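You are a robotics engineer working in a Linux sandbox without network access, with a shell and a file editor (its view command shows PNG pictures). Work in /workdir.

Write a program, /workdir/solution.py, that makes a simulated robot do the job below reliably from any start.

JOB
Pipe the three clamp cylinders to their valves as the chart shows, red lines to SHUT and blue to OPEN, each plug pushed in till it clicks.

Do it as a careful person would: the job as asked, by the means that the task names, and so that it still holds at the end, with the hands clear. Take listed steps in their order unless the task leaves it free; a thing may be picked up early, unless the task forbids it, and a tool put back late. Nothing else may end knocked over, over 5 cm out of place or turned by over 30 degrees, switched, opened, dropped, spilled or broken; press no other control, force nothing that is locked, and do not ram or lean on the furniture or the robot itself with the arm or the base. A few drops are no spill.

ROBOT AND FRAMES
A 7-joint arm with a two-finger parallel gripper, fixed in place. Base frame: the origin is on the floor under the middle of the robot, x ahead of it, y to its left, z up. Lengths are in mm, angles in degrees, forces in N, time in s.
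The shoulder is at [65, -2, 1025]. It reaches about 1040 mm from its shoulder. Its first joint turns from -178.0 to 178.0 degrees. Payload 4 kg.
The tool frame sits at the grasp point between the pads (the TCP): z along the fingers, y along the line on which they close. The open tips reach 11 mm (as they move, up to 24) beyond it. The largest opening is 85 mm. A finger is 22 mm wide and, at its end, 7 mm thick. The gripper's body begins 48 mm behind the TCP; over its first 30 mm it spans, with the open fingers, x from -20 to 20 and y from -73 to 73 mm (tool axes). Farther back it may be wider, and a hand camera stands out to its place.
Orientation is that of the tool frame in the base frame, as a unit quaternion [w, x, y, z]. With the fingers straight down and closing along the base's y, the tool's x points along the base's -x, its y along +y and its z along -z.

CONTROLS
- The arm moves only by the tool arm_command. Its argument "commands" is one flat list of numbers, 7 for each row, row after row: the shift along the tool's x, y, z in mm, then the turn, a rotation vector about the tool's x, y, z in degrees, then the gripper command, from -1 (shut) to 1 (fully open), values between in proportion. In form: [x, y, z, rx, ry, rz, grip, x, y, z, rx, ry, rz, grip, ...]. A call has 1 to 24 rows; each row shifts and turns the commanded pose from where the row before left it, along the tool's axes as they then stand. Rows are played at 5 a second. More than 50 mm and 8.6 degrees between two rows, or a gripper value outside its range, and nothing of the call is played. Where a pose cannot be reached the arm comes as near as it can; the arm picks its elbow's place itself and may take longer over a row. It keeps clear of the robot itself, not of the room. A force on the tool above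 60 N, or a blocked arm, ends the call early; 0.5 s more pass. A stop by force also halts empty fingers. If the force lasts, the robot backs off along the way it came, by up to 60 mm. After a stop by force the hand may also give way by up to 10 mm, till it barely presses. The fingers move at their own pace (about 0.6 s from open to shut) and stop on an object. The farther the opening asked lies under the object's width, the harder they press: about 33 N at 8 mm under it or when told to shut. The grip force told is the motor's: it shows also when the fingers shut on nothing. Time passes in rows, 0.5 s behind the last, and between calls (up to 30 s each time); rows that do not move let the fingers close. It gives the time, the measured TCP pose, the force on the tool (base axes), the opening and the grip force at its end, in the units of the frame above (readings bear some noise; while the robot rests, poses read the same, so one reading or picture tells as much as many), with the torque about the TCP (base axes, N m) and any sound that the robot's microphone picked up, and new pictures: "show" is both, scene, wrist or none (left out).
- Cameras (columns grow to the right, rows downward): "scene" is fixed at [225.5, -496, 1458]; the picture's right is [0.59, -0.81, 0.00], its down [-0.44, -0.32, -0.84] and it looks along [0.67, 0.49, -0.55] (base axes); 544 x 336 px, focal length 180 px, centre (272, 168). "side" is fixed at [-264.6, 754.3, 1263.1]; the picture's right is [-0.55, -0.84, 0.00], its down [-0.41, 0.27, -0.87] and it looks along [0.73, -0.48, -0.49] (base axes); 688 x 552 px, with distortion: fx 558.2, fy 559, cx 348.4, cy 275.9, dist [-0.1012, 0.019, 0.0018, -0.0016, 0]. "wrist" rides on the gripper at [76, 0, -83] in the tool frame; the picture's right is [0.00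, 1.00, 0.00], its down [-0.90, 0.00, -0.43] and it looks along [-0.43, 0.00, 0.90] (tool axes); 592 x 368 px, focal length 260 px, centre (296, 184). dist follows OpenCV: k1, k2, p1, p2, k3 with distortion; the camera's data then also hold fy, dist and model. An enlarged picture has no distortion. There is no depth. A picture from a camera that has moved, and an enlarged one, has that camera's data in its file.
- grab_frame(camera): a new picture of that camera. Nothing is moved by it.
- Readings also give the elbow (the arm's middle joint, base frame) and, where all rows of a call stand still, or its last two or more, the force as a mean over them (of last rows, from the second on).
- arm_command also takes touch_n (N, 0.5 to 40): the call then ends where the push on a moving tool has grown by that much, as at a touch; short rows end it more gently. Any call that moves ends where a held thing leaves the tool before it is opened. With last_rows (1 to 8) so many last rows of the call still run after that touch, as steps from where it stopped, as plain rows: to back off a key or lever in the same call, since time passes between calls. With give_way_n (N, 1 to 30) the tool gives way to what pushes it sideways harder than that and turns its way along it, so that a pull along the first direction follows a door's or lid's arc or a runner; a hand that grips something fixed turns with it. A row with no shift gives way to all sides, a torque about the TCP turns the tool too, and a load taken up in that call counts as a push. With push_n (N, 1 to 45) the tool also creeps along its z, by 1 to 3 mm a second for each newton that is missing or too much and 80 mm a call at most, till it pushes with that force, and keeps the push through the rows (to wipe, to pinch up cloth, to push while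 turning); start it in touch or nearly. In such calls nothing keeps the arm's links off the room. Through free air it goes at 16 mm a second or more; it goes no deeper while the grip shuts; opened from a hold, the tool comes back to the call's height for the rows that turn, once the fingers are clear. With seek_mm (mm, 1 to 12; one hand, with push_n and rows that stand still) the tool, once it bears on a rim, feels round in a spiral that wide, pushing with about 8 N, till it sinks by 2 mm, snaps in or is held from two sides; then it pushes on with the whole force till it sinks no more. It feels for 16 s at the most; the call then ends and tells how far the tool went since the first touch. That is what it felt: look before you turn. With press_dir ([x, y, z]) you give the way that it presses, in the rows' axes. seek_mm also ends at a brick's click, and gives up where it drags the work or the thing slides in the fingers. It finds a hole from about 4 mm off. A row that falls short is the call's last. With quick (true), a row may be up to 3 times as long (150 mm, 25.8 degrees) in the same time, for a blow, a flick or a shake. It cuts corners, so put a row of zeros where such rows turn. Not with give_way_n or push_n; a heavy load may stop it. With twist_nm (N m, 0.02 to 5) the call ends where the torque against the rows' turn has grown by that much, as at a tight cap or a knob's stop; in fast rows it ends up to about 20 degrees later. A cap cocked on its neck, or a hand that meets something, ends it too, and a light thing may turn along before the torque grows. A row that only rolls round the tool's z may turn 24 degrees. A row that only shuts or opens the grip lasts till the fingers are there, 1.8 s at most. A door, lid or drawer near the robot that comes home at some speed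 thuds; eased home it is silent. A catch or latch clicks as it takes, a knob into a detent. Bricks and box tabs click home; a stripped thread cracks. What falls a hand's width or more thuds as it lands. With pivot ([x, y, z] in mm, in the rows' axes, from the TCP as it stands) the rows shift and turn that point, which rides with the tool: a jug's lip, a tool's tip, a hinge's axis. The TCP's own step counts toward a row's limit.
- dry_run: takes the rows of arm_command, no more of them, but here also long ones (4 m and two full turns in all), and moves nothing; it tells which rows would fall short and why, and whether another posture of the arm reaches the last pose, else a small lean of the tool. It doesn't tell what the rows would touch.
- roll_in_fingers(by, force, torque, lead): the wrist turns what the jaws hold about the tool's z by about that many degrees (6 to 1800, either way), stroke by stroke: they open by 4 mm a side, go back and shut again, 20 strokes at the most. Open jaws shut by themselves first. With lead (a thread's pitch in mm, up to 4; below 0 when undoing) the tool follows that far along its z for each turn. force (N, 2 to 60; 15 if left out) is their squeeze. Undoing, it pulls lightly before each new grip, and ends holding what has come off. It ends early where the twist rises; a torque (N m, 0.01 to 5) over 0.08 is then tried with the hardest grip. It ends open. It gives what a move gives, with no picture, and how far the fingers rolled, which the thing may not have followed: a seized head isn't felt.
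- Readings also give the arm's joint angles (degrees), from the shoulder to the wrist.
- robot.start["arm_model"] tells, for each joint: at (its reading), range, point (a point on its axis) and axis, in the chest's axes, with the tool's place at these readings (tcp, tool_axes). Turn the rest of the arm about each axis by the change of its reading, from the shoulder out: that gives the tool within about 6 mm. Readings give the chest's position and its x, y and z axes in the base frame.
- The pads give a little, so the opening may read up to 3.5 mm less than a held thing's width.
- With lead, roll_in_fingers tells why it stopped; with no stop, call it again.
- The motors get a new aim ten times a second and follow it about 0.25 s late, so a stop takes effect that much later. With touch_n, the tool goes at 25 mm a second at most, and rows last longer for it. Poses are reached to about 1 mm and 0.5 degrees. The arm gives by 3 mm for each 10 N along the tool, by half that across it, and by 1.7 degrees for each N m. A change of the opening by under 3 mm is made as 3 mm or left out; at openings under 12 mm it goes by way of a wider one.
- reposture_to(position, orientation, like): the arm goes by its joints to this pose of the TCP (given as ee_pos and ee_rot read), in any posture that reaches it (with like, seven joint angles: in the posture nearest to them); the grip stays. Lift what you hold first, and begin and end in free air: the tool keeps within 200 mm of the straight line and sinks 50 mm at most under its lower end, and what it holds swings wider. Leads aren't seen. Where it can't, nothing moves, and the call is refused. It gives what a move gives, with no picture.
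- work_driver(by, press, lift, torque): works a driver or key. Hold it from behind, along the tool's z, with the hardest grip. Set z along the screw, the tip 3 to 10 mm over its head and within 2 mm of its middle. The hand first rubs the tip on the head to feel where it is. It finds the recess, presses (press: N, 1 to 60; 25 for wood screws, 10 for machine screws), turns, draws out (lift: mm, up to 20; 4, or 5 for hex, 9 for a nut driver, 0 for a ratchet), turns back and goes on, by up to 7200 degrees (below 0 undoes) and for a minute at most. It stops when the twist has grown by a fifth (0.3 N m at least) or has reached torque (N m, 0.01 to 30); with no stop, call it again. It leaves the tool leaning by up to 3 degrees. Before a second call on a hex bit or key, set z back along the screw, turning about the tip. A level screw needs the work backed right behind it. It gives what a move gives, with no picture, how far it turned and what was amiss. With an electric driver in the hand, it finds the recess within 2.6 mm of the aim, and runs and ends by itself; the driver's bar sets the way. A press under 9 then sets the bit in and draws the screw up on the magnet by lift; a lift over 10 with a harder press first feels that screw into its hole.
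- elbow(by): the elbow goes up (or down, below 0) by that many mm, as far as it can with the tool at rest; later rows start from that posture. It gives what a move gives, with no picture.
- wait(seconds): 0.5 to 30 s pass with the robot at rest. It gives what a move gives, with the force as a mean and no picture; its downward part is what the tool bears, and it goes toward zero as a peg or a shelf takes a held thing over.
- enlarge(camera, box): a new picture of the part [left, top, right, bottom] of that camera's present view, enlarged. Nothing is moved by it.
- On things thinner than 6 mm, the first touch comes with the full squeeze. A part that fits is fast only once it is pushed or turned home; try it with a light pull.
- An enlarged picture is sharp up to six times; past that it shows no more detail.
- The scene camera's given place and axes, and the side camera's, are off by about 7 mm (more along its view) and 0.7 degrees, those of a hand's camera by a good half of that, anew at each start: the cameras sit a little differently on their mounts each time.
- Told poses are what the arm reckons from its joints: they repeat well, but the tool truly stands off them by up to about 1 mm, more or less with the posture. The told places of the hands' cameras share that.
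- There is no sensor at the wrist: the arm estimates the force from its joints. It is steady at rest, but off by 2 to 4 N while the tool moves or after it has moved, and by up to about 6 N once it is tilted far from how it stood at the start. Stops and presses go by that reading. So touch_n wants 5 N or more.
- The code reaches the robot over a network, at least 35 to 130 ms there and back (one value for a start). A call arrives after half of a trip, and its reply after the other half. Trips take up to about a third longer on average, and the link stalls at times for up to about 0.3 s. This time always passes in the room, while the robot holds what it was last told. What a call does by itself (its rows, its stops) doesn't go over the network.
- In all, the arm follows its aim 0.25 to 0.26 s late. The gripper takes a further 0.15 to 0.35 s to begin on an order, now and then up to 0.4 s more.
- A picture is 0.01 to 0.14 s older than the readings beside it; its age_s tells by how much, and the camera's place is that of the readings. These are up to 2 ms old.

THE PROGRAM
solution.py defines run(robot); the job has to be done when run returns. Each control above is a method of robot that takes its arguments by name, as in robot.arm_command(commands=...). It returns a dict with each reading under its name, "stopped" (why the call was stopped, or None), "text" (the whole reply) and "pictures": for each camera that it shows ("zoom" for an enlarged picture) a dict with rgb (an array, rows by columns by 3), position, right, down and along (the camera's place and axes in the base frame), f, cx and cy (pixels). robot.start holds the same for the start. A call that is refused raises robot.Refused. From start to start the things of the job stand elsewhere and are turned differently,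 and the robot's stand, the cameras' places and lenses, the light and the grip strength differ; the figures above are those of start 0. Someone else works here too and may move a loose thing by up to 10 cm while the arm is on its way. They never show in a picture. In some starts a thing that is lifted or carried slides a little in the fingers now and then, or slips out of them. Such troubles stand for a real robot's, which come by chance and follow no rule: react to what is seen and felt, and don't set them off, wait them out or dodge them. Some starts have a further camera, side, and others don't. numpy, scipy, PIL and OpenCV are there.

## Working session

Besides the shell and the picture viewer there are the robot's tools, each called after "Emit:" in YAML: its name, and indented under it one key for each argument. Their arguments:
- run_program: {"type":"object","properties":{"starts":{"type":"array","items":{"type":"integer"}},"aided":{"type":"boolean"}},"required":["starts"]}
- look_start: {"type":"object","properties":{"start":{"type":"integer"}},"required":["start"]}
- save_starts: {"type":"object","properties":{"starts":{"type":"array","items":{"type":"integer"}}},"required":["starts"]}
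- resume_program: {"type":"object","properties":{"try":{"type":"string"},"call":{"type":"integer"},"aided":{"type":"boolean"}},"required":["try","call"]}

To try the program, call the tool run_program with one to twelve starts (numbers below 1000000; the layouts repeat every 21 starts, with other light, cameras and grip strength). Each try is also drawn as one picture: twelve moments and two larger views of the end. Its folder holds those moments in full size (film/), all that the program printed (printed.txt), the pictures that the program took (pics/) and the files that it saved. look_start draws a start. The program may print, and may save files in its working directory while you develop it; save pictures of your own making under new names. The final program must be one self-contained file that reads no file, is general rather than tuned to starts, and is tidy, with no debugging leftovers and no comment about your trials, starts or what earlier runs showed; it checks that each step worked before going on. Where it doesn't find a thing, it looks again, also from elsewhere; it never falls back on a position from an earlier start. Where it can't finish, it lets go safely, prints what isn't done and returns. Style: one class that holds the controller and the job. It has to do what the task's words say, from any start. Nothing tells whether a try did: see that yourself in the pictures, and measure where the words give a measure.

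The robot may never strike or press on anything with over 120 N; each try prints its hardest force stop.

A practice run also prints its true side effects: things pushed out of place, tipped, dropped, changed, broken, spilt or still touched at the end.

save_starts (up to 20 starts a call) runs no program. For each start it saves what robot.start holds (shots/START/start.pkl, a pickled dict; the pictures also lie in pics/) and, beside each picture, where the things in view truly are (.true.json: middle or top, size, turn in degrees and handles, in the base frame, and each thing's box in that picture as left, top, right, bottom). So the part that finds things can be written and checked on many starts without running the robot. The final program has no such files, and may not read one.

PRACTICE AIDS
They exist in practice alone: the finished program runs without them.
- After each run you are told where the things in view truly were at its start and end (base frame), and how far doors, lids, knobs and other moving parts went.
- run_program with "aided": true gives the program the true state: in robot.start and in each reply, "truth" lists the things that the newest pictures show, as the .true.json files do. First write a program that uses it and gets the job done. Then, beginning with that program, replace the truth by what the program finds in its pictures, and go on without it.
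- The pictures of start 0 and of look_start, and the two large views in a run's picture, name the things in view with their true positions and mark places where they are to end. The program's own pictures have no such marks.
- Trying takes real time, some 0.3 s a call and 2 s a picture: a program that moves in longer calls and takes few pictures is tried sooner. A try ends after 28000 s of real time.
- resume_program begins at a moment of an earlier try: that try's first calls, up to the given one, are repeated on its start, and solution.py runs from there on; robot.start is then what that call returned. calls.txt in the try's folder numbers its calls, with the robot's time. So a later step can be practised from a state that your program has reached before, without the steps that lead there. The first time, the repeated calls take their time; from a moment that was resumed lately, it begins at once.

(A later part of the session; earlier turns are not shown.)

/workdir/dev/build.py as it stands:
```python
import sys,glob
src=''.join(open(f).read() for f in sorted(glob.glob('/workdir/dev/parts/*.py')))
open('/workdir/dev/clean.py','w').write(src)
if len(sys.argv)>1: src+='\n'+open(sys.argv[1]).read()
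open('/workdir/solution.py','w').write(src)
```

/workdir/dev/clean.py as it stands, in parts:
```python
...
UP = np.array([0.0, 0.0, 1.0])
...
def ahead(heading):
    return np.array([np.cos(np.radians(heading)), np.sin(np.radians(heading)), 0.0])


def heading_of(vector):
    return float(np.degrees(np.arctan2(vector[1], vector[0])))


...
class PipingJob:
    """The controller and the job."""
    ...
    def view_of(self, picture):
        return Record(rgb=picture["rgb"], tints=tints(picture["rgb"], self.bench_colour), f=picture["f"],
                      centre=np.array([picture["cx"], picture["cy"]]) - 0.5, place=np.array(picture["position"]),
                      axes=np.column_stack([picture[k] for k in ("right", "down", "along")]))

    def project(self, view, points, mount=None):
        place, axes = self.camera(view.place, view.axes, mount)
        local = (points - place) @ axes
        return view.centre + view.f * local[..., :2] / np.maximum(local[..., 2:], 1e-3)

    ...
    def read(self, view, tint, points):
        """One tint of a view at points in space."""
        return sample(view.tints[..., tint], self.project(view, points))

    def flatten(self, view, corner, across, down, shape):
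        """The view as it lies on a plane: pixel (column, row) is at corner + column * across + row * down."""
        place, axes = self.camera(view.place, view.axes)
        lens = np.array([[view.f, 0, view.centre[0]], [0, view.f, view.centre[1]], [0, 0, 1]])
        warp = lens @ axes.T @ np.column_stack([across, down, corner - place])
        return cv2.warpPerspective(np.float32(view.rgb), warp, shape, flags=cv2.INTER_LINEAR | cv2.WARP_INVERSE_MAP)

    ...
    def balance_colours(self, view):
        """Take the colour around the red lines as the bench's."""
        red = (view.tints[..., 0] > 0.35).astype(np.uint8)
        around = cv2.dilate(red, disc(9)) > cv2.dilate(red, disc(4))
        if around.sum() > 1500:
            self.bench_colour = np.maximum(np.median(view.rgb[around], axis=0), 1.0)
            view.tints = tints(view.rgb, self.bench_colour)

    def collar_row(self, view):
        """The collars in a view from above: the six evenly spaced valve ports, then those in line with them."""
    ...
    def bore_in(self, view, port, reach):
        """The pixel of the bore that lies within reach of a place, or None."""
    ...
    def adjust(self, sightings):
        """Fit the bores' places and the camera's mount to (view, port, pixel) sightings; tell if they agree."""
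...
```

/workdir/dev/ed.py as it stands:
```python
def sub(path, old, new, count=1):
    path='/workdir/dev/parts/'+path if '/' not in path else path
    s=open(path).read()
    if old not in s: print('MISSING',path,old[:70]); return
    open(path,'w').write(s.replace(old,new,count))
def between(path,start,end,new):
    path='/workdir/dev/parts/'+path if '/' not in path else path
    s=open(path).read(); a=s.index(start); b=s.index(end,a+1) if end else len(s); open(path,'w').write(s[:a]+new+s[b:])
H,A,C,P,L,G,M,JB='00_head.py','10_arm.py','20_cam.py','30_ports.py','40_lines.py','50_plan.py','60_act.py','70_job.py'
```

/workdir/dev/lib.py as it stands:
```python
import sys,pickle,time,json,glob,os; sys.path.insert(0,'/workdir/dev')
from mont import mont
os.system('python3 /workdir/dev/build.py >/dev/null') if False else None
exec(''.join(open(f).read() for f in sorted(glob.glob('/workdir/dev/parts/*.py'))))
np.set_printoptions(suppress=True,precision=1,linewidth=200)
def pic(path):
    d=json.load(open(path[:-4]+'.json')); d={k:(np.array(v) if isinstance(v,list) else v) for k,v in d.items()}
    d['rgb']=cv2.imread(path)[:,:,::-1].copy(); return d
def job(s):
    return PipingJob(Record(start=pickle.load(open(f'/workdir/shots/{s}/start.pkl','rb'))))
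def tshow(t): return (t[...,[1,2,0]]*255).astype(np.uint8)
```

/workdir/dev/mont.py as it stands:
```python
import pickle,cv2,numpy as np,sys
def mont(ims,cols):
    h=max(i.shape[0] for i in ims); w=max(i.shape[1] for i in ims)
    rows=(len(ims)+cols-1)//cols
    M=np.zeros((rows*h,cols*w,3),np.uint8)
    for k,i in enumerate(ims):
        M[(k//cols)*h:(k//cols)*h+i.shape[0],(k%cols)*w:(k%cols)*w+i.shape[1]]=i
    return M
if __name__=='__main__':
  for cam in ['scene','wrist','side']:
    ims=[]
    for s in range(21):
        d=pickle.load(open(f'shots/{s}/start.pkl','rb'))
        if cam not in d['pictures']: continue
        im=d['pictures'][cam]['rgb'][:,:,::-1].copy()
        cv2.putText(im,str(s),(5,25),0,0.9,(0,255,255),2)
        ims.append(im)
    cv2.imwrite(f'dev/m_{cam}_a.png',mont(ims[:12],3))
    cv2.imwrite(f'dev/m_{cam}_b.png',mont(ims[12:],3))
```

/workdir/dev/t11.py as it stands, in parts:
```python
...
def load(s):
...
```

View /workdir/dev/v.png

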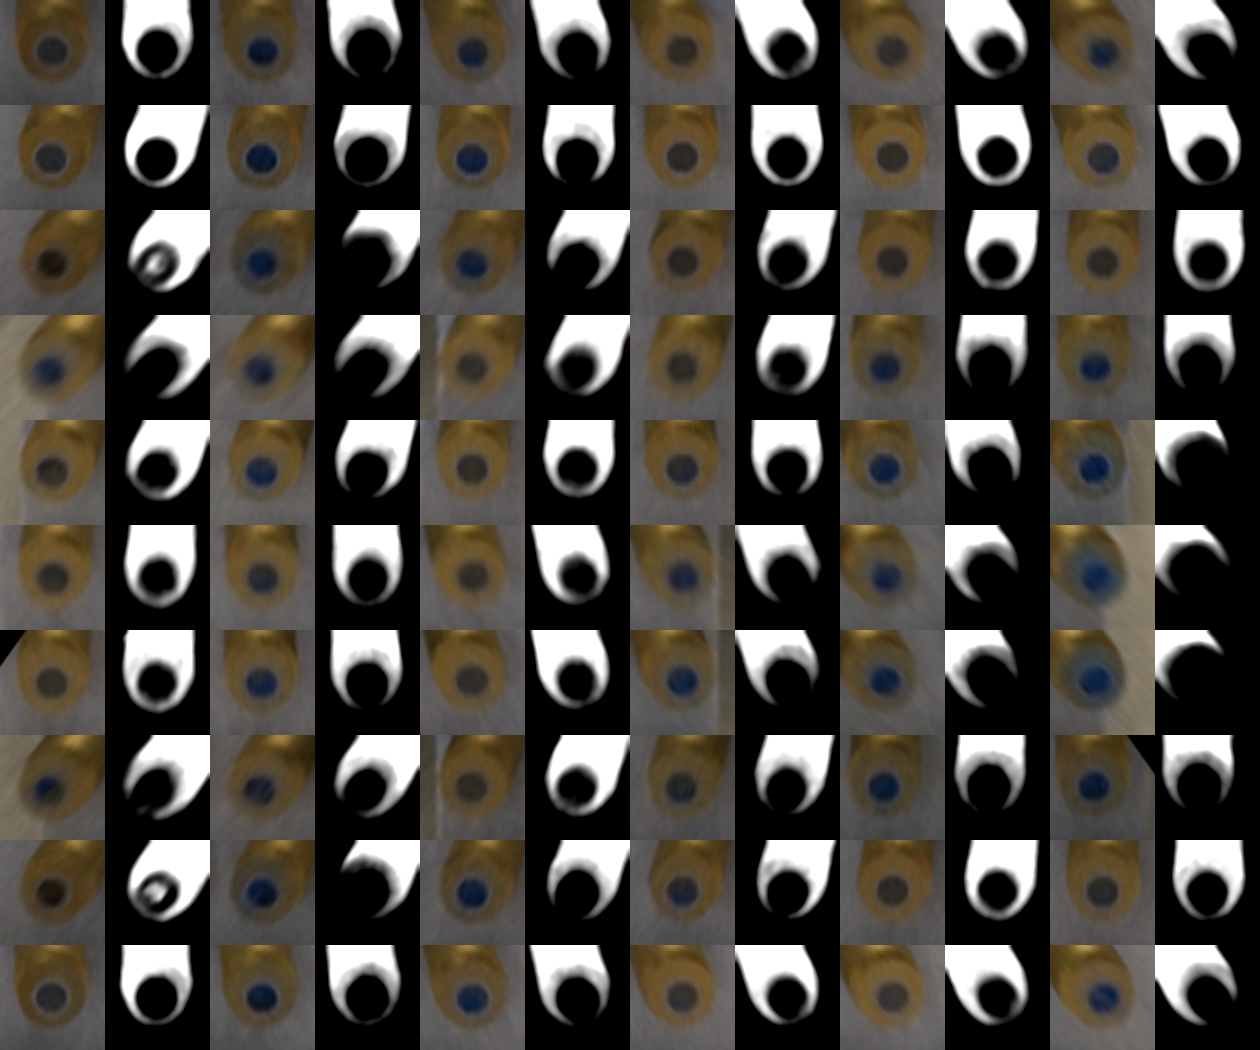

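```bash
cd /workdir; ls runs; cat > dev/t19.py <<'EOF'
exec(open('dev/lib.py').read())
DATA=[]
for run,s in [(13,13),(13,17),(13,19),(13,15),(12,12),(13,14),(13,16),(13,18),(13,20),(14,0),(15,1),(15,9),(15,15),(15,5),(16,4),(16,5),(16,12),(16,7)]:
    j=job(s); d=f'runs/{run:03d}_start{s}/pics/'
    if not os.path.exists(d): print('no',d); continue
    zs=sorted(glob.glob(d+'*zoom.png'),key=lambda f:int(os.path.basename(f).split('_')[0]))
    ws=[f for f in sorted(glob.glob(d+'*wrist.png'),key=lambda f:int(os.path.basename(f).split('_')[0])) if int(os.path.basename(f).split('_')[0])<int(os.path.basename(zs[0]).split('_')[0])]
    v=j.view_of(pic(ws[-1])); j.balance_colours(v); r=j.collar_row(v); j.ports=r; j.heading=heading_of(r[-1]-r[0])+90
    first=(j.ports.copy(),j.heading,j.bench_colour.copy())
    views=[j.view_of(pic(f)) for f in zs[:6]]
    for reach in (15,8,4):
        S=[(v,n,j.bore_in(v,p,reach)) for v in views for n,p in enumerate(j.ports)]; S=[x for x in S if x[2] is not None]
        j.adjust(S)
    DATA.append(dict(run=run,s=s,first=first,files=zs[:6],ports=j.ports,heading=j.heading,mount=j.mount,colour=j.bench_colour))
    print(run,s,len(S),j.bench_colour,j.mount,round(j.bench,1))
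pickle.dump(DATA,open('dev/portdata.pkl','wb'))
rows=[]
for D in DATA:
    j=job(D['s']); j.ports,j.heading,j.mount,j.bench_colour=D['ports'],D['heading'],D['mount'],D['colour']
    row=[]
    for k in (0,2,5):
      v=j.view_of(pic(D['files'][k]))
      for n,p in enumerate(j.ports):
        right=ahead(j.heading-90); half=34; corner=p+(UP-right)*half*.3
        rim=j.project(v,p)
        if rim.min()<0 or np.any(rim>j.lens.size): continue
        row.append(j.flatten(v,corner,right*.3,-UP*.3,(69,69)))
    row=(row+[np.zeros((69,69,3))]*18)[:18]; rows.append(np.hstack(row))
cv2.imwrite('dev/v.png',np.vstack(rows)[:,:,::-1].astype(np.uint8))
EOF
python3 dev/t19.py
```

```text
003_start0
004_start0
005_start0
006_start0
007_start0
008_start0
009_start0
010_start0
010_start1
010_start10
010_start11
010_start2
010_start3
010_start4
010_start5
010_start6
010_start7
010_start8
010_start9
011_start12
011_start13
011_start14
011_start15
011_start16
011_start17
011_start18
011_start19
011_start20
012_start12
012_start19
013_start13
013_start14
013_start15
013_start16
013_start17
013_start18
013_start19
013_start20
014_start0
015_start1
015_start15
015_start5
015_start9
016_start12
016_start4
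016_start5
016_start7
13 13 34 [152. 152. 137.] [-3.8  0.9 -5.1 -0.  -0.2 -0.2] 741.2
13 17 36 [146. 133. 111.] [ 0.9 -0.8  4.2 -0.  -0.   0.5] 740.4
13 19 29 [174. 165. 148.] [-0.2 -0.3  2.  -0.1 -0.4 -0.2] 741.0
13 15 35 [118. 107.  87.] [-2.  -1.2 -0.9 -0.1 -0.2  0.5] 742.8
12 12 35 [163. 147. 125.] [-3.  -4.2 -8.6 -0.3  0.1 -0.3] 742.1
13 14 36 [130. 117.  93.] [-2.1  0.5 -0.1  0.2  0.3 -0.2] 740.2
13 16 36 [153. 140. 123.] [-1.1 -2.7  1.3  0.2  0.1 -0.4] 740.4
13 18 35 [178. 172. 151.] [-0.5  3.2 -2.  -0.4  0.4 -0.1] 740.7
13 20 35 [183. 167. 145.] [-1.4  4.8 -2.2  0.1 -0.2  0.4] 741.6
14 0 36 [125. 121. 110.] [ -1.7   1.9 -10.5   0.4  -0.4  -0.4] 739.9
15 1 35 [130. 123. 108.] [ 0.9 -0.7 -2.9 -0.1 -0.1  0.6] 741.0
15 9 36 [138. 132. 122.] [-4.6 -1.9 -0.7  0.1 -0.1 -0.1] 741.2
15 15 36 [118. 107.  87.] [-1.2 -1.1 -1.7 -0.1 -0.4  0.5] 743.6
15 5 36 [139. 131. 120.] [-3.5 -1.8 -4.2 -0.   0.2 -0.2] 741.6
16 4 31 [125. 116.  97.] [-1.5  0.1  2.7 -0.   0.3 -0.2] 740.2
16 5 36 [139. 131. 120.] [-3.5 -1.9 -3.2 -0.   0.2 -0.2] 740.8
16 12 34 [163. 147. 124.] [-3.  -3.8 -8.7 -0.2  0.1 -0.3] 742.3
16 7 23 [153. 144. 124.] [-0.1 -2.   2.3  0.2 -0.1 -0.1] 740.5
```

View /workdir/dev/v.png

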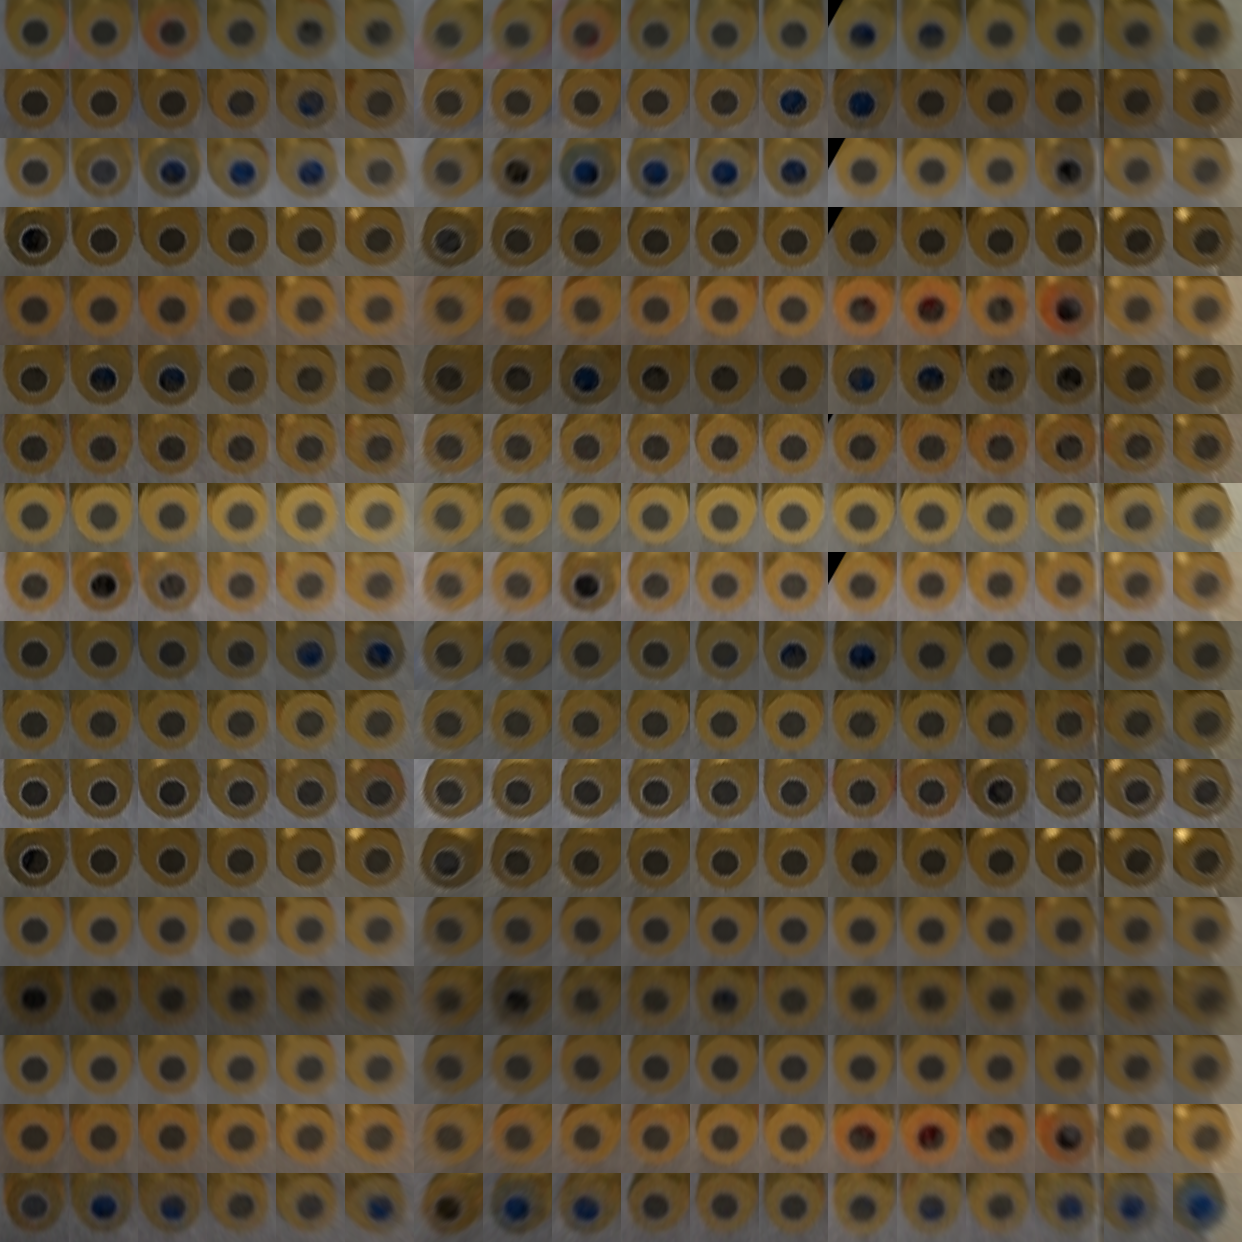

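```bash
cd /workdir; cat > dev/t20.py <<'EOF'
exec(open('dev/lib.py').read())
DATA=pickle.load(open('dev/portdata.pkl','rb'))
SC=[]
def bore2(self, view, port, reach):
        scale, half = 0.25, int((reach + 9) * 4)
        right = ahead(self.heading - 90)
        corner = port + (UP - right) * half * scale
        rim = self.project(view, port + np.array([a * right + b * UP for a in (-8, 8) for b in (-8, 8)]))
        if rim.min() < 0 or np.any(rim > self.lens.size):
            return None
        face = self.flatten(view, corner, right * scale, -UP * scale, (2 * half + 1,) * 2)
        red, green, blue = np.moveaxis(cv2.GaussianBlur(face, (0, 0), 1.5) / self.bench_colour, 2, 0)
        down, across = np.mgrid[-32:33, -32:33] * scale
        radius = np.hypot(down, across)
        def mean(image, mask):
            return cv2.matchTemplate(np.float32(image), np.float32(mask / mask.sum()), cv2.TM_CCORR)
        ring, light = (radius > 4.7) & (radius < 6.8), np.log(red + 0.1)
        hole = mean(light, radius < 3.8)
        sides = [mean(light, ring & side) - hole for side in (down > abs(across), -down > abs(across), across > abs(down), -across > abs(down))]
        brass = mean((green - blue) / (green + blue + 0.2), (radius > 5) & (radius < 8) & (down < 0))
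        match = np.where((np.min(sides, axis=0) > 0.02) & (brass > 0.0), np.mean(sides, axis=0), 0)
        row, column = np.unravel_index(np.argmax(match), match.shape)
        if reach==4: SC.append((match[row,column],np.min(sides,axis=0)[row,column],brass[row,column]))
        if match[row, column] < 0.1:
            return None
        top = np.maximum(match - 0.9 * match[row, column], 0)
        rows, columns = np.indices(match.shape)
        top *= np.hypot(rows - row, columns - column) < 10
        middle = 32 + np.array([(top * columns).sum(), (top * rows).sum()]) / top.sum()
        return self.project(view, corner + (right * middle[0] - UP * middle[1]) * scale)
for D in DATA:
  out=[]
  for f in (PipingJob.bore_in,bore2):
    j=job(D['s']); j.ports,j.heading,j.bench_colour=D['first']; j.ports=j.ports.copy()
    views=[j.view_of(pic(f)) for f in D['files']]; SC.clear()
    for reach in (15,8,4):
        S=[(v,n,f(j,v,p,reach)) for v in views for n,p in enumerate(j.ports)]; S=[x for x in S if x[2] is not None]
        j.adjust(S)
    res=np.array([(j.project(v,j.ports[n])-px)*np.linalg.norm(j.ports[n]-v.place)/v.f for v,n,px in S])
    out.append((len(S),round(float(np.sqrt((res**2).mean())),2),round(float(np.abs(res).max()),2),round(j.bench,1),j.ports.mean(0),j.mount))
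  print(D['s'],*out[0][:4],'|',*out[1][:4],'d',(out[1][4]-out[0][4])@np.column_stack([ahead(j.heading-90),ahead(j.heading),UP]),out[1][5]-out[0][5],(np.array(SC).min(0)*100).round())
EOF
python3 dev/t20.py
```

```text
13 34 0.2 0.78 741.2 | 35 0.17 0.36 740.8 d [ 0.1  0.2 -0.4] [-0.1 -0.3  0.3 -0.   0.   0. ] [41. 40. 11.]
17 36 0.12 0.28 740.4 | 29 1.75 6.65 773.5 d [ 0.1 -0.3 33.1] [ -0.3   6.3 -32.    0.1   0.    0.1] [  0. -17.   3.]
19 29 0.18 0.74 741.0 | 35 0.13 0.35 740.8 d [-0.1  0.2 -0.1] [ 0.1 -0.  -0.1  0.  -0.  -0. ] [34. 28.  5.]
15 35 0.1 0.25 742.8 | 35 0.1 0.23 742.6 d [-0.   0.1 -0.2] [-0.2  0.1  0.2  0.   0.   0. ] [47. 46. 16.]
12 35 0.08 0.22 742.1 | 36 0.09 0.23 741.9 d [-0.   0.2 -0.2] [-0.1  0.3  0.1  0.1  0.  -0. ] [44. 43. 18.]
14 36 0.16 0.38 740.2 | 36 0.13 0.34 740.1 d [ 0.   0.1 -0.1] [-0.1 -0.1  0.  -0.   0.   0. ] [50. 48. 14.]
16 36 0.11 0.29 740.4 | 36 0.1 0.22 740.4 d [-0.   0.1 -0. ] [-0.   0.3  0.1  0.1  0.  -0. ] [50. 49. 20.]
18 35 0.08 0.29 740.7 | 34 0.67 2.54 713.5 d [ -5.5   2.6 -27.2] [-6.7 -2.4 26.6 -0.2  0.2  0.1] [24.  3.  2.]
20 35 0.07 0.19 741.6 | 35 0.04 0.14 741.3 d [ 0.   0.2 -0.3] [ 0.1 -0.1  0.2 -0.  -0.  -0. ] [40. 37. 14.]
0 36 0.19 0.67 739.9 | 36 0.13 0.34 739.6 d [ 0.1 -0.  -0.3] [-0.1 -0.3  0.4 -0.1  0.   0.1] [49. 47.  9.]
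1 35 0.2 0.68 741.0 | 36 0.19 0.62 740.8 d [ 0.   0.1 -0.2] [-0.   0.2  0.2  0.1  0.   0. ] [47. 46. 19.]
9 36 0.07 0.18 741.2 | 36 0.07 0.17 740.9 d [-0.   0.1 -0.3] [ 0.   0.   0.3  0.  -0.  -0. ] [49. 48. 18.]
15 36 0.22 0.7 743.6 | 36 0.22 0.71 743.5 d [ 0.   0.  -0.1] [-0.1  0.2  0.2  0.   0.   0. ] [47. 42. 16.]
5 36 0.09 0.23 741.6 | 36 0.07 0.15 741.2 d [ 0.   0.1 -0.4] [ 0.   0.2  0.5  0.  -0.  -0. ] [43. 42. 19.]
4 31 0.19 0.44 740.2 | 36 0.2 0.57 740.2 d [-0.1 -0.   0. ] [ 0.6  0.2  0.3  0.  -0.1 -0.1] [35. 33. 12.]
5 36 0.09 0.24 740.8 | 36 0.07 0.17 740.4 d [-0.   0.1 -0.4] [-0.1  0.1  0.4  0.   0.   0. ] [42. 42. 18.]
12 34 0.11 0.29 742.3 | 36 0.12 0.31 742.0 d [-0.   0.2 -0.3] [-0.3  0.   0.2  0.   0.   0. ] [43. 42. 18.]
7 23 0.21 0.48 740.5 | 36 0.15 0.37 741.0 d [-0.1 -0.2  0.6] [ 0.5 -0.5 -0.4 -0.1 -0.1  0.1] [43. 43.  0.]
```

```bash
cd /workdir; cat > dev/e1.py <<'EOF'
exec(open('/workdir/dev/ed.py').read())
between(P,'        face = self.flatten(view, corner, right * scale','    def adjust','''        face = self.flatten(view, corner, right * scale, -UP * scale, (2 * half + 1,) * 2)
        red, green, blue = np.moveaxis(cv2.GaussianBlur(face, (0, 0), 1.5) / self.bench_colour, 2, 0)
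        down, across = np.mgrid[-32:33, -32:33] * scale
        radius = np.hypot(down, across)

        def mean(image, mask):
            return cv2.matchTemplate(np.float32(image), np.float32(mask / mask.sum()), cv2.TM_CCORR)

        light, ring = np.log(red + 0.1), (radius > 4.7) & (radius < 6.8)
        contrasts = [mean(light, ring & (a > np.abs(b))) for a, b in
                     ((down, across), (-down, across), (across, down), (-across, down))] - mean(light, radius < 3.8)
        brass = mean((green - blue) / (green + blue + 0.2), (radius > 5) & (radius < 8) & (down < 0))
        match = np.where((contrasts.min(0) > 0.17) & (brass > 0), contrasts.mean(0), 0)
        if not match.any():
            return None
        rows, columns = np.indices(match.shape)
        near = np.hypot(rows - rows.flat[match.argmax()], columns - columns.flat[match.argmax()]) < 10
        weights = np.maximum(match - 0.9 * match.max(), 0) * near
        column, row = (32 + np.average(values, weights=weights) for values in (columns, rows))
        return self.project(view, corner + (right * column - UP * row) * scale)

''')
EOF
python3 dev/e1.py; cat > dev/t20.py <<'EOF'
exec(open('dev/lib.py').read())
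DATA=pickle.load(open('dev/portdata.pkl','rb'))
for D in DATA:
    j=job(D['s']); j.ports,j.heading,j.bench_colour=D['first']; j.ports=j.ports.copy()
    views=[j.view_of(pic(f)) for f in D['files']]; ns=[]
    for reach in (15,8,4):
        S=[(v,n,j.bore_in(v,p,reach)) for v in views for n,p in enumerate(j.ports)]; S=[x for x in S if x[2] is not None]
        a=j.adjust(S); ns.append((len(S),bool(a)))
    res=np.array([(j.project(v,j.ports[n])-px)*np.linalg.norm(j.ports[n]-v.place)/v.f for v,n,px in S])
    print(D['s'],ns,round(float(np.sqrt((res**2).mean())),2),round(float(np.abs(res).max()),2),round(j.bench,1),'first off',np.abs((D['first'][0]-j.ports)@np.column_stack([ahead(j.heading-90),ahead(j.heading),UP])).max(0))
EOF
python3 dev/t20.py
```

```text
13 [(27, True), (35, True), (35, True)] 0.17 0.36 740.8 first off [5.7 5.7 3.8]
17 [(28, True), (36, True), (36, True)] 0.12 0.27 740.3 first off [1.9 9.3 5.7]
19 [(34, True), (35, True), (35, True)] 0.13 0.35 740.8 first off [6.3 6.7 1.9]
15 [(30, True), (35, True), (35, True)] 0.1 0.23 742.6 first off [3.7 7.9 0.2]
12 [(35, True), (36, True), (36, True)] 0.09 0.23 741.9 first off [3.3 1.9 6. ]
14 [(36, True), (36, True), (36, True)] 0.13 0.34 740.1 first off [1.3 4.5 1.4]
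16 [(34, True), (36, True), (36, True)] 0.1 0.22 740.4 first off [2.3 2.2 2. ]
18 [(30, True), (34, True), (35, True)] 0.08 0.18 740.5 first off [ 5.  11.   0.3]
20 [(30, True), (35, True), (35, True)] 0.04 0.14 741.3 first off [ 2.6 10.6  4.2]
0 [(36, True), (36, True), (36, True)] 0.13 0.34 739.6 first off [10.4  4.1 11.1]
1 [(33, True), (36, True), (36, True)] 0.19 0.62 740.8 first off [ 1.8 10.   2.6]
9 [(36, True), (36, True), (36, True)] 0.07 0.17 740.9 first off [5.7 2.3 1.3]
15 [(31, True), (36, True), (36, True)] 0.22 0.71 743.5 first off [2.5 7.5 0.2]
5 [(36, True), (36, True), (36, True)] 0.07 0.15 741.2 first off [2.8 3.8 3.2]
4 [(36, True), (36, True), (36, True)] 0.2 0.57 740.2 first off [1.1 6.2 4.1]
5 [(36, True), (36, True), (36, True)] 0.07 0.17 740.4 first off [2.9 3.3 2. ]
12 [(36, True), (36, True), (36, True)] 0.12 0.31 742.0 first off [3.3 1.9 5.4]
7 [(36, True), (36, True), (36, True)] 0.15 0.37 741.0 first off [2.5 4.  3. ]
```

```bash
cd /workdir; ls runs/016_start5 | head -30; grep -n -A28 -m2 "> carry" runs/016_start5/log.txt | cut -c1-190; tail -3 runs/016_start5/log.txt
```

```text
acts.pkl
calls.txt
film
film.png
log.txt
pics
printed.txt
solution.py
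state114.pkl
state129.pkl
state15.pkl
state150.pkl
state156.pkl
state170.pkl
state195.pkl
state201.pkl
state216.pkl
state230.pkl
state262.pkl
state28.pkl
state294.pkl
state318.pkl
state350.pkl
state373.pkl
state405.pkl
state439.pkl
state53.pkl
state77.pkl
state92.pkl
sv00.pkl
53:  > carry 11 B[-17 -46  88]s1.46 (#40)
54-   #41 23  [528.  -53.1  59.4] F [-2. -1. -0.] w 16.1 t 69 J -14 2 56 42  
55-  < carry True
56-   #42 truth [433.4 -36.8   6.7] 55.0 90 in tool [  2.3 -94.7  55. ]
57-  < nose_in_hand [25.1  0.1 27.3]
58-  > enter 11 [25.1  0.1 27.3] (#42)
59-   #43 2  [527.  -35.8  59.3] F [-1.  0. -1.] w 16.1 t 70 J -13 2 59 41  
60-   #44 2  [528.3 -34.3  60.4] F [-1. -0. -1.] w 16.1 t 71 J -13 2 59 41  
61-   #45 2  [528.  -35.6  59.3] F [-1.  0. -0.] w 16.1 t 72 J -13 2 59 41  
62-   #46 12 11 [528.2 -20.4  59.5] F [ 0.  0. -2.] w 16.1 t 75 J -13 2 63 40 row 12: F was asked; the commanded pose now lies on the row's line, as 
63-  < enter True
64-  > push_home 20 (#46)
65-   #47 11 20 [528.  -19.   58.5] F [-0. -1. -1.] w 16.1 t 77 J -13 2 64 40 row 8: F was asked; the commanded pose now lies on the row's line, as  
66-   #48 3  [527.7 -19.5  58.3] F [ 1.  5. -4.] w 16.1 t 78 J -13 2 62 40  
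67-   #49 10 20 [527.9 -15.1  59. ] F [-1. -1. -1.] w 16.1 t 81 J -13 2 65 40 row 10: F was asked; the commanded pose now lies on the row's line, as heard: snap
68-   #50 1  [527.5 -14.4  59.3] F [-0. -0. -0.] w 22.9 t 82 J -13 2 63 40  
69-   #51 4  [528.1 -27.9 107.9] F [ 0. -0.  0.] w 22.9 t 83 J -13 2 67 40  
70-  < push_home True
71-  > secure 11 True (#51)
72-   < standing_out 11 -3.2
73- #53 3  [528.2 -27.7 170.9] F [-1.  2. -1.] w 22.9 t 84 J -13 2 76 40  
74- > survey 0 (#53)
75-  #54 10  [ 244.1 -197.8  350.8] F [-2.  1. -1.] w 85.1 t 87 J -22 -2 67 24  
76- < survey 
77- sv 2 emptied []
78-   line R[ 492 -225  -89]s1.47 R[ -80 -207   88]s1.42 m55 L533
79-   line R[   7 -155   91]s1.51 R[ 578 -153  -90]s1.43 m55 L532
80-   line R[-135  -59   88]s1.38 R[433 -38 -80]s1.54 m55 L532
81-   line B[  -4 -195   89]s1.46 B[ 567 -190  -89]s1.39 m45 L532
--
98:  > carry 4 R[433 -38 -80]s1.54 (#63)
99-   #64 24  [143.6 -66.   65.8] F [ 1. -1. -0.] w 16.1 t 106 J -4 1 26 7  
100-   #65 2  [144.  -54.8  60. ] F [-1.  0.  0.] w 16.1 t 107 J -4 1 26 6  
101-  < carry True
102-   #66 truth [143.5 -48.2  39.7] -45.0 90 in tool [ 1.1 -0.5 21.3]
103-  < nose_in_hand [24.   0.2 27. ]
104-  > enter 4 [24.   0.2 27. ] (#66)
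105-   #67 3  [144.  -32.9  60.3] F [-1. -1.  1.] w 16.1 t 108 J -4 2 29 7  
106-   #68 2  [143.8 -34.8  59.2] F [-1.  0.  0.] w 16.1 t 109 J -3 2 28 6  
107-   #69 2  [143.9 -34.5  60.3] F [-1.  0. -1.] w 16.1 t 110 J -4 2 29 7  
108-   #70 12 11 [143.9 -20.1  60. ] F [-1.  0.  1.] w 16.1 t 113 J -4 2 32 6 row 11: F was asked; the commanded pose now lies on the row's line, as 
109-  < enter True
110-  > push_home 20 (#70)
111-   #71 11 20 [143.6 -16.4  58.6] F [-1.  2. -2.] w 16.1 t 115 J -4 2 33 6 row 8: F was asked; the commanded pose now lies on the row's line, as  
112-   #72 3  [143.6 -16.9  58.6] F [ 0.  9. -6.] w 16.1 t 116 J -4 2 31 6  
113-   #73 10 20 [143.8 -15.3  58.9] F [-0. -1.  0.] w 16.1 t 119 J -4 2 32 6 row 10: F was asked; the commanded pose now lies on the row's line, as heard: snap
114-   #74 1  [143.6 -14.4  59.8] F [-0.  1.  1.] w 22.9 t 120 J -4 2 32 6  
115-   #75 4  [143.2 -27.5 108.3] F [-0.  0. -1.] w 22.9 t 122 J -4 1 36 6  
116-  < push_home True
117-  > secure 4 True (#75)
118-    #76 truth [143.5 -10.   38.7] -42.0 92 in tool [-0.9  0.6 71.8]
119-   < standing_out 4 -1.5
120- #77 3  [143.7 -27.2 170.6] F [-1. -0. -1.] w 22.9 t 123 J -5 1 45 6  
121- > survey 0 (#77)
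122-  #78 7  [ 245.3 -198.4  352. ] F [ 0. -0. -1.] w 85.1 t 125 J -6 -6 68 27  
123- < survey 
124- sv 3 emptied []
125-   line R[  74 -113  115]s1.16 R[626 -62 -93]s0.00 m0 L530
126-   line R[ 492 -226  -91]s1.44 R[ -79 -208   88]s1.43 m54 L533
  #478 3  [528.4 -33.7 169.5] F [-1. -0. -1.] w 23.1 t 718 J 13 -22 75 48  
 #479 5  [528.  -34.1 277.4] F [-0.  1. -1.] w 23.1 t 720 J 13 -22 100 39  out of reach, approached as far as the arm can: row 4 (row 4: joint 4 at its end (1 is at the shoulder); short by 22.0 mm and 0.0 degrees)
 mount [-3.5 -2.  -2.7 -0.   0.2 -0.2] bench 740.2037335860791
```

```bash
cd /workdir; for r in 016_start5 016_start12 016_start4; do echo == $r; grep -E "heard|> push_home|< push_home False|standing_out" runs/$r/log.txt | sed -E 's/row [0-9]+: F was asked; the commanded pose now lies on the row.s line, as//; s/ w [0-9.]+ t [0-9]+ J[-0-9 ]+//; s/^ +//' | tr '\n' '|' | sed 's/|> push/\n> push/g' | cut -c1-260; done; grep -c heard runs/01[45]*/log.txt
```

```text
== 016_start5
> push_home 20 (#46)|#49 10 20 [527.9 -15.1  59. ] F [-1. -1. -1.]heard: snap|< standing_out 11 -3.2
> push_home 20 (#70)|#73 10 20 [143.8 -15.3  58.9] F [-0. -1.  0.]heard: snap|< standing_out 4 -1.5
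> push_home 20 (#107)|#108 11 20 [492.  -15.1  60.1] F [-0. -3. -0.]heard: snap|< standing_out 10 -2.6
> push_home 20 (#143)|#146 10 20 [179.5 -15.3  58.8] F [-1.  1. -3.]heard: snap|< standing_out 5 -2.1
> push_home 20 (#188)|#189 11 20 [428.  -15.4  61. ] F [-0. -2.  1.]heard: snap|< standing_out 9 -2.8
> push_home 20 (#246)|#249 10 20 [107.8 -15.4  58.9] F [ 0. -2. -1.]heard: snap|< push_home False|< standing_out 3 -3.0
> push_home 25 (#255)|< standing_out 3 -3.0
> push_home 20 (#278)|#279 11 20 [ 71.8 -15.6  57.7] F [-1.  6. -5.]heard: snap|< push_home False|< standing_out 2 -1.8
> push_home 25 (#287)|< standing_out 2 -2.9
> push_home 20 (#311)|#312 11 20 [391.7 -15.3  58.8] F [-1. -1. -1.]heard: snap|< standing_out 8 -3.1
> push_home 20 (#332)|#335 10 20 [ -0.4 -15.1  58.6] F [-1. -2. -1.]heard: snap|< push_home False|< standing_out 0 -2.4
> push_home 25 (#343)|< standing_out 0 -2.9
> push_home 20 (#366)|#367 11 20 [292.  -15.2  58.7] F [-1. -1. -1.]heard: snap|< standing_out 6 -2.8
> push_home 20 (#389)|#392 10 20 [327.8 -15.2  59. ] F [-2. -0. -1.]heard: snap|< push_home False|< standing_out 7 -1.7
> push_home 25 (#398)|< standing_out 7 -3.1
> push_home 20 (#422)|< push_home False|< standing_out 1 -1.3
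> push_home 25 (#432)|#433 13 25 [ 35.9 -15.1  55.5] F [-2. -1.  0.]heard: snap|< standing_out 1 -2.9|< standing_out 0 -3.0|< standing_out 1 -3.1|< standing_out 2 -2.6|< standing_out 3 -3.2|< standing_out 4 -1.5|< standing_out 5 -1.8|< standing_out 6 -2.9|< st
== 016_start12
> push_home 20 (#43)|#44 11 20 [ 71.9 -16.3  59.5] F [ 1. -2. -0.]heard: snap|< standing_out 2 -2.7
> push_home 20 (#83)|#86 10 20 [392.1 -16.8  59. ] F [ 1. -2. -2.]heard: snap|< push_home False|< standing_out 8 -2.7
> push_home 25 (#92)|< standing_out 8 -2.6
> push_home 20 (#113)|#114 11 20 [428.5 -16.9  59.5] F [ 2. -4. -1.]heard: snap|< standing_out 9 -2.6
> push_home 20 (#192)|#195 10 20 [107.5 -16.8  59. ] F [ 1.  5. -2.]heard: snap|< push_home False|< standing_out 3 -2.9
> push_home 25 (#201)|< standing_out 3 -3.0
> push_home 20 (#239)|#240 11 20 [ 35.2 -16.2  59.5] F [-0. -3. -1.]heard: snap|< standing_out 1 -3.0
> push_home 20 (#278)|#279 11 20 [328.2 -16.8  59.5] F [ 2. -2. -1.]heard: snap|< standing_out 7 -2.8
> push_home 20 (#301)|#302 11 20 [143.9 -16.3  58.6] F [-0.  2. -2.]heard: snap|< standing_out 4 -3.1
> push_home 20 (#340)|#341 11 20 [492.1 -17.1  59.4] F [ 1. -1. -2.]heard: snap|< standing_out 10 -2.9
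> push_home 20 (#363)|#364 11 20 [527.9 -17.3  59.1] F [ 3. -2. -1.]heard: snap|< standing_out 11 -2.6
> push_home 20 (#387)|< standing_out 5 -0.9
> push_home 20 (#410)|#411 11 20 [292.  -16.6  59.2] F [ 0. -3. -1.]heard: snap|< standing_out 6 -3.0
> push_home 20 (#432)|#433 11 20 [ -0.6 -16.6  59.1] F [-1. -3. -1.]heard: snap|< standing_out 0 -3.2|< standing_out 0 -3.0|< standing_out 1 -3.1|< standing_out 2 -2.6|< standing_out 3 -3.1|< standing_out 4 -3.0|< standing_out 5 -1.2|< standing_out 6 -3.1|< st
== 016_start4
> push_home 20 (#43)|#44 11 20 [ 70.7 -17.8  60. ] F [-1. -2.  2.]heard: snap|< standing_out 2 -2.2
> push_home 20 (#66)|#67 11 20 [390.7 -16.3  59.9] F [-3. -3.  3.]heard: snap|< standing_out 8 -1.6
> push_home 20 (#106)|#107 11 20 [ 34.5 -18.2  62.1] F [-3. -4.  0.]heard: snap|< standing_out 1 -2.4
> push_home 20 (#170)|#171 11 20 [326.9 -16.4  59.8] F [-3. -3.  2.]heard: snap|< standing_out 7 -2.2
> push_home 20 (#192)|#193 11 20 [290.4 -16.2  59.8] F [-2. -4.  1.]heard: snap|< standing_out 6 -2.0
> push_home 20 (#215)|#216 11 20 [ -1.5 -17.5  59.7] F [-0. -3.  2.]heard: snap|< standing_out 0 -2.3
> push_home 20 (#238)|#239 11 20 [426.7 -16.2  60.2] F [-0. -2.  2.]heard: snap|< standing_out 9 -1.4
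> push_home 20 (#262)|#263 11 20 [106.7 -18.2  59.7] F [-3. -4.  2.]heard: snap|< standing_out 3 -2.5
> push_home 20 (#289)|#290 11 20 [527.3 -16.2  62.7] F [-3. -4.  3.]heard: snap|< standing_out 11 -2.6
> push_home 20 (#342)|#343 11 20 [179.  -17.3  59.6] F [-4. -1.  1.]heard: snap|< standing_out 5 -2.4
> push_home 20 (#367)|#368 11 20 [142.6 -17.6  59.7] F [-1. -1.  0.]heard: snap|< standing_out 4 -2.1
> push_home 20 (#389)|#390 11 20 [490.5 -15.9  60.1] F [-3. -2.  2.]heard: snap|< standing_out 10 -1.6|< standing_out 0 -2.1|< standing_out 1 -2.2|< standing_out 2 -2.4|< standing_out 3 -2.5|< standing_out 4 -2.4|< standing_out 5 -2.4|< standing_out 6 -2.1|< s
runs/014_start0/log.txt:0
runs/015_start1/log.txt:0
runs/015_start15/log.txt:0
runs/015_start5/log.txt:0
runs/015_start9/log.txt:0
```

```bash
cd /workdir; grep -rh -i "heard" runs/*/log.txt runs/*/printed.txt runs/*/calls.txt 2>/dev/null | sed -E 's/.*(heard.*)/\1/' | sort | uniq -c; sed -n 44,52p runs/016_start5/calls.txt | cut -c1-250; python3 -c "
import pickle; s=pickle.load(open('shots/0/start.pkl','rb')); print(s.keys())"
```

```text
     35 heard: snap
44 70.9 s arm_command
45 71.8 s arm_command
46 74.7 s arm_command
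47 76.8 s arm_command
48 78.0 s arm_command
49 80.8 s arm_command
50 81.9 s arm_command
51 83.3 s arm_command
52 83.3 s enlarge
dict_keys(['stopped', 'text', 'clock', 'ee_pos', 'ee_rot', 'wrist_force', 'moment', 'grip_width', 'gripper_force', 'joint angles', 'elbow', 'chest position', 'chest axes', 'pictures', 'arm_model'])
```

```bash
cd /workdir; grep -A10 "> push_home 20 (#387)" runs/016_start12/log.txt | cut -c1-120; grep -A10 "> push_home 20 (#422)" runs/016_start5/log.txt | cut -c1-120; grep -B8 -A10 "> push_home 20 (#332)" runs/016_start5/log.txt | cut -c1-120; cat runs/016_start12/printed.txt | tail -5
```

```text
  > push_home 20 (#387)
   #388 11 20 [179.5 -21.3  58.6] F [ 1. -1.  1.] w 15.9 t 626 J 19 -28 34 28 row 8: F was asked; the commanded pose now
   #389 3  [179.4 -21.7  58.6] F [ 1.  4. -3.] w 15.9 t 627 J 19 -28 33 28  
   #390 10 20 [179.6 -19.   58.5] F [ 1.  2. -2.] w 15.9 t 630 J 19 -27 34 28 row 9: F was asked; the commanded pose now
   #391 1  [179.5 -20.7  59.4] F [ 0. -0. -1.] w 22.9 t 631 J 19 -27 33 28  
   #392 4  [179.7 -33.4 107.8] F [ 0.  0. -2.] w 22.9 t 632 J 21 -25 38 26  
  < push_home True
  > secure 5 True (#392)
    #393 truth [180.9 -12.3  38.4] -41.0 92 in tool [ 2.7  0.7 72.5]
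   < standing_out 5 -0.9
 #394 3  [180.  -33.7 170.3] F [ 1. -0. -1.] w 22.9 t 634 J 23 -21 47 22  
  > push_home 20 (#422)
   #423 11 20 [ 35.6 -17.2  58.1] F [-1.  0. -3.] w 16.1 t 657 J 18 -22 34 13 row 9: F was asked; the commanded pose now
   #424 3  [ 35.7 -20.9  57.9] F [-3.  5. -6.] w 16.1 t 658 J 18 -22 31 13  
   #425 10 20 [ 35.9 -15.5  58.2] F [-4. -1. -4.] w 16.1 t 660 J 18 -22 33 13 row 10: F was asked; the commanded pose no
   #426 1  [ 36.9 -14.9  60.1] F [-2.  2. -1.] w 22.9 t 662 J 17 -22 33 13  
   #427 4  [ 36.9 -27.7 108.8] F [-1.  1. -2.] w 22.9 t 663 J 19 -20 37 11  
  < push_home False
  > secure 1 False (#427)
    #428 truth [ 35.3 -10.8  38.7] -42.0 92 in tool [-1.7 -1.4 72.1]
   < standing_out 1 -1.3
   #429 3  [ 35.5 -25.2  77.8] F [-1.  0. -2.] w 22.9 t 664 J 18 -20 33 11  
   #329 23  [ -0.1 -53.3  59.7] F [-1.  1.  0.] w 16.5 t 516 J 26 -32 30 18  
  < carry True
   #330 truth [ -0.  -46.2  39.7] -44.0 90 in tool [ 1.7  0.  21.2]
  < nose_in_hand [24.8  0.1 27.2]
  > enter 0 [24.8  0.1 27.2] (#330)
   #331 2  [  0.5 -35.1  59.7] F [-1. -0. -0.] w 16.5 t 516 J 26 -31 32 17  
   #332 12 11 [ -0.3 -20.8  59.7] F [-1. -1. -1.] w 16.1 t 519 J 26 -31 35 16 row 11: F was asked; the commanded pose no
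  < enter True
  > push_home 20 (#332)
   #333 11 20 [ -0.2 -18.3  58.5] F [-1. -0. -3.] w 16.1 t 521 J 26 -30 36 15 row 8: F was asked; the commanded pose now
   #334 3  [ -0.2 -20.6  58.1] F [-1.  4. -5.] w 16.1 t 523 J 26 -31 34 16  
   #335 10 20 [ -0.4 -15.1  58.6] F [-1. -2. -1.] w 16.1 t 525 J 26 -30 36 15 row 10: F was asked; the commanded pose no
   #336 1  [  0.2 -14.6  59.9] F [-2.  1. -1.] w 22.9 t 526 J 26 -30 35 15  
   #337 4  [  0.2 -27.6 108.1] F [-1.  1. -1.] w 22.9 t 528 J 28 -27 40 13  
  < push_home False
  > secure 0 False (#337)
    #338 truth [-0.  -9.4 38.7] -42.0 92 in tool [-0.1 -0.1 71.7]
   < standing_out 0 -2.4
   #339 3  [ -0.7 -24.4  77.9] F [-1. -0.  1.] w 22.9 t 529 J 26 -28 35 14  
f P2 l21 f P8 loose re25 f P9 l <the held thing left the> l f <the held thing left the> l f P3 loose re25 l f P1 l14 f P7 f P4 l f P10 f P11 f P5 f P6 f P0
```

```bash
cd /workdir; for r in 016_start5 016_start12 016_start4; do echo == $r; awk '/> inspect 0/{f=1} f' runs/$r/log.txt | grep -E "truth|standing_out" | sed -E 's/ *#[0-9]+ truth//; s/in tool.*//; s/ *< standing_out//' | paste - - ; done
```

```text
== 016_start5
 [-0.8 -8.7 38.7] -42.0 92 	 0 -3.0
 [36.  -8.7 38.7] -42.0 92 	 1 -3.1
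 [71.4 -8.7 39.7] -44.0 92 	 2 -2.6
 [108.1  -8.7  39.7] -43.0 91 	 3 -3.2
 [143.5 -10.   39.7] -44.0 91 	 4 -1.5
 [143.5 -10.   39.7] -44.0 91 	 5 -1.8
 [291.3  -9.3  38.7] 138.0 92 	 6 -2.9
 [327.3  -8.5  38.7] 138.0 92 	 7 -3.0
 [391.7  -9.2  39.7] 138.0 92 	 8 -3.0
 [427.8  -8.5  39.7] 136.0 91 	 9 -3.1
 [490.7  -9.2  39.7] -46.0 91 	 10 -2.1
 [490.7  -9.2  39.7] -46.0 91 	 11 -3.1
== 016_start12
 [ 0.6 -9.9 39.4] -42.0 91 	 0 -3.0
 [ 72.  -10.7  39.4] -43.0 91 	 1 -3.1
 [ 72.  -10.7  39.4] -43.0 91 	 2 -2.6
 [108.  -10.1  39.4] -44.0 91 	 3 -3.1
 [144.8 -10.1  39.4] -43.0 91 	 4 -3.0
 [180.9 -12.3  38.4] -42.0 92 	 5 -1.2
 [291.9 -10.4  39.4] 143.0 91 	 6 -3.1
 [291.9 -10.4  39.4] 143.0 91 	 7 -3.0
 [392.3 -10.5  39.4] 137.0 91 	 8 -3.1
 [429.1 -10.6  39.4] 136.0 91 	 9 -3.1
 [492.7 -10.6  39.4] -47.0 91 	 10 -3.2
 [528.1 -10.7  39.4] 136.0 91 	 11 -3.0
== 016_start4
 [ -1.7 -10.1  39.9] -44.0 91 	 0 -2.1
 [ 70.4 -10.   39.9] -44.0 91 	 1 -2.2
 [ 70.4 -10.   39.9] -44.0 91 	 2 -2.4
 [107.2 -10.   39.9] -43.0 91 	 3 -2.5
 [142.5 -10.   39.9] -43.0 91 	 4 -2.4
 [179.3 -10.   39.9] -45.0 91 	 5 -2.4
 [290.3 -10.6  39.9] 135.0 90 	 6 -2.1
 [290.3 -10.6  39.9] 135.0 90 	 7 -2.3
 [390.7 -10.5  39.9] 136.0 90 	 8 -1.6
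 [426.8 -11.2  39.9] 135.0 90 	 9 -1.7
 [490.4 -11.1  39.9] 135.0 90 	 10 -1.9
 [527.2  -9.7  39.9] -56.0 91 	 11 -2.5
```

```bash
cd /workdir; grep -n "standing_out 11\|standing_out 10" runs/016_start4/log.txt; grep -B3 "standing_out 11" runs/016_start4/log.txt | cut -c1-150;  grep -B2 "standing_out 6" runs/016_start12/log.txt | cut -c1-150; ls runs/016_start4/pics/*.png | tail -3; cat dev/show.py
```

```text
550:   < standing_out 11 -2.6
724:   < standing_out 10 -1.6
794:   < standing_out 10 -1.9
800:   < standing_out 11 -2.5
  < push_home True
  > secure 11 True (#294)
    #295 truth [527.2  -9.7  39.9] -58.0 91 in tool [-0.1 -0.8 72.9]
   < standing_out 11 -2.6
--
  #433 6  [528.8 -33.1 107.1] F [-2.  0.  1.] w 23.2 t 667 J -27 17 66 35  
  > secure 11 True (#433)
    #434 truth [527.2  -9.7  39.9] -56.0 91 in tool [ 5.2 -1.7 71. ]
   < standing_out 11 -2.5
  > secure 6 True (#415)
    #416 truth [291.9 -10.4  39.4] 144.0 91 in tool [ 0.   0.3 72. ]
   < standing_out 6 -3.0
--
  > secure 6 True (#461)
    #462 truth [291.9 -10.4  39.4] 143.0 91 in tool [ 4.5 -0.2 71.7]
   < standing_out 6 -3.1
runs/016_start4/pics/475_zoom.png
runs/016_start4/pics/478_zoom.png
runs/016_start4/pics/481_zoom.png
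import sys,cv2,pickle,numpy as np
sys.path.insert(0,'/workdir/dev')
from mont import mont
out=sys.argv[1]; cols=int(sys.argv[2]); ims=[]
for f in sys.argv[3:]:
    im=pickle.load(open(f,'rb'))['pic']['rgb'][:,:,::-1].copy() if f.endswith('pkl') else cv2.imread(f)
    cv2.putText(im,f.split('/')[-1][:-4],(4,14),0,0.5,(0,255,255),1); ims.append(im)
cv2.imwrite(out,mont(ims,cols))
```

```bash
cd /workdir; ls runs/016_start4/pics/*.png | tail -14 | tr '\n' ' '; python3 dev/show.py dev/v.png 2 $(ls runs/016_start4/pics/*.png | tail -2) $(ls runs/016_start12/pics/*.png | tail -7 | head -2)
```

```text
runs/016_start4/pics/444_zoom.png runs/016_start4/pics/445_zoom.png runs/016_start4/pics/448_zoom.png runs/016_start4/pics/451_zoom.png runs/016_start4/pics/454_zoom.png runs/016_start4/pics/457_zoom.png runs/016_start4/pics/460_zoom.png runs/016_start4/pics/463_zoom.png runs/016_start4/pics/466_zoom.png runs/016_start4/pics/469_zoom.png runs/016_start4/pics/472_zoom.png runs/016_start4/pics/475_zoom.png runs/016_start4/pics/478_zoom.png runs/016_start4/pics/481_zoom.png 
```

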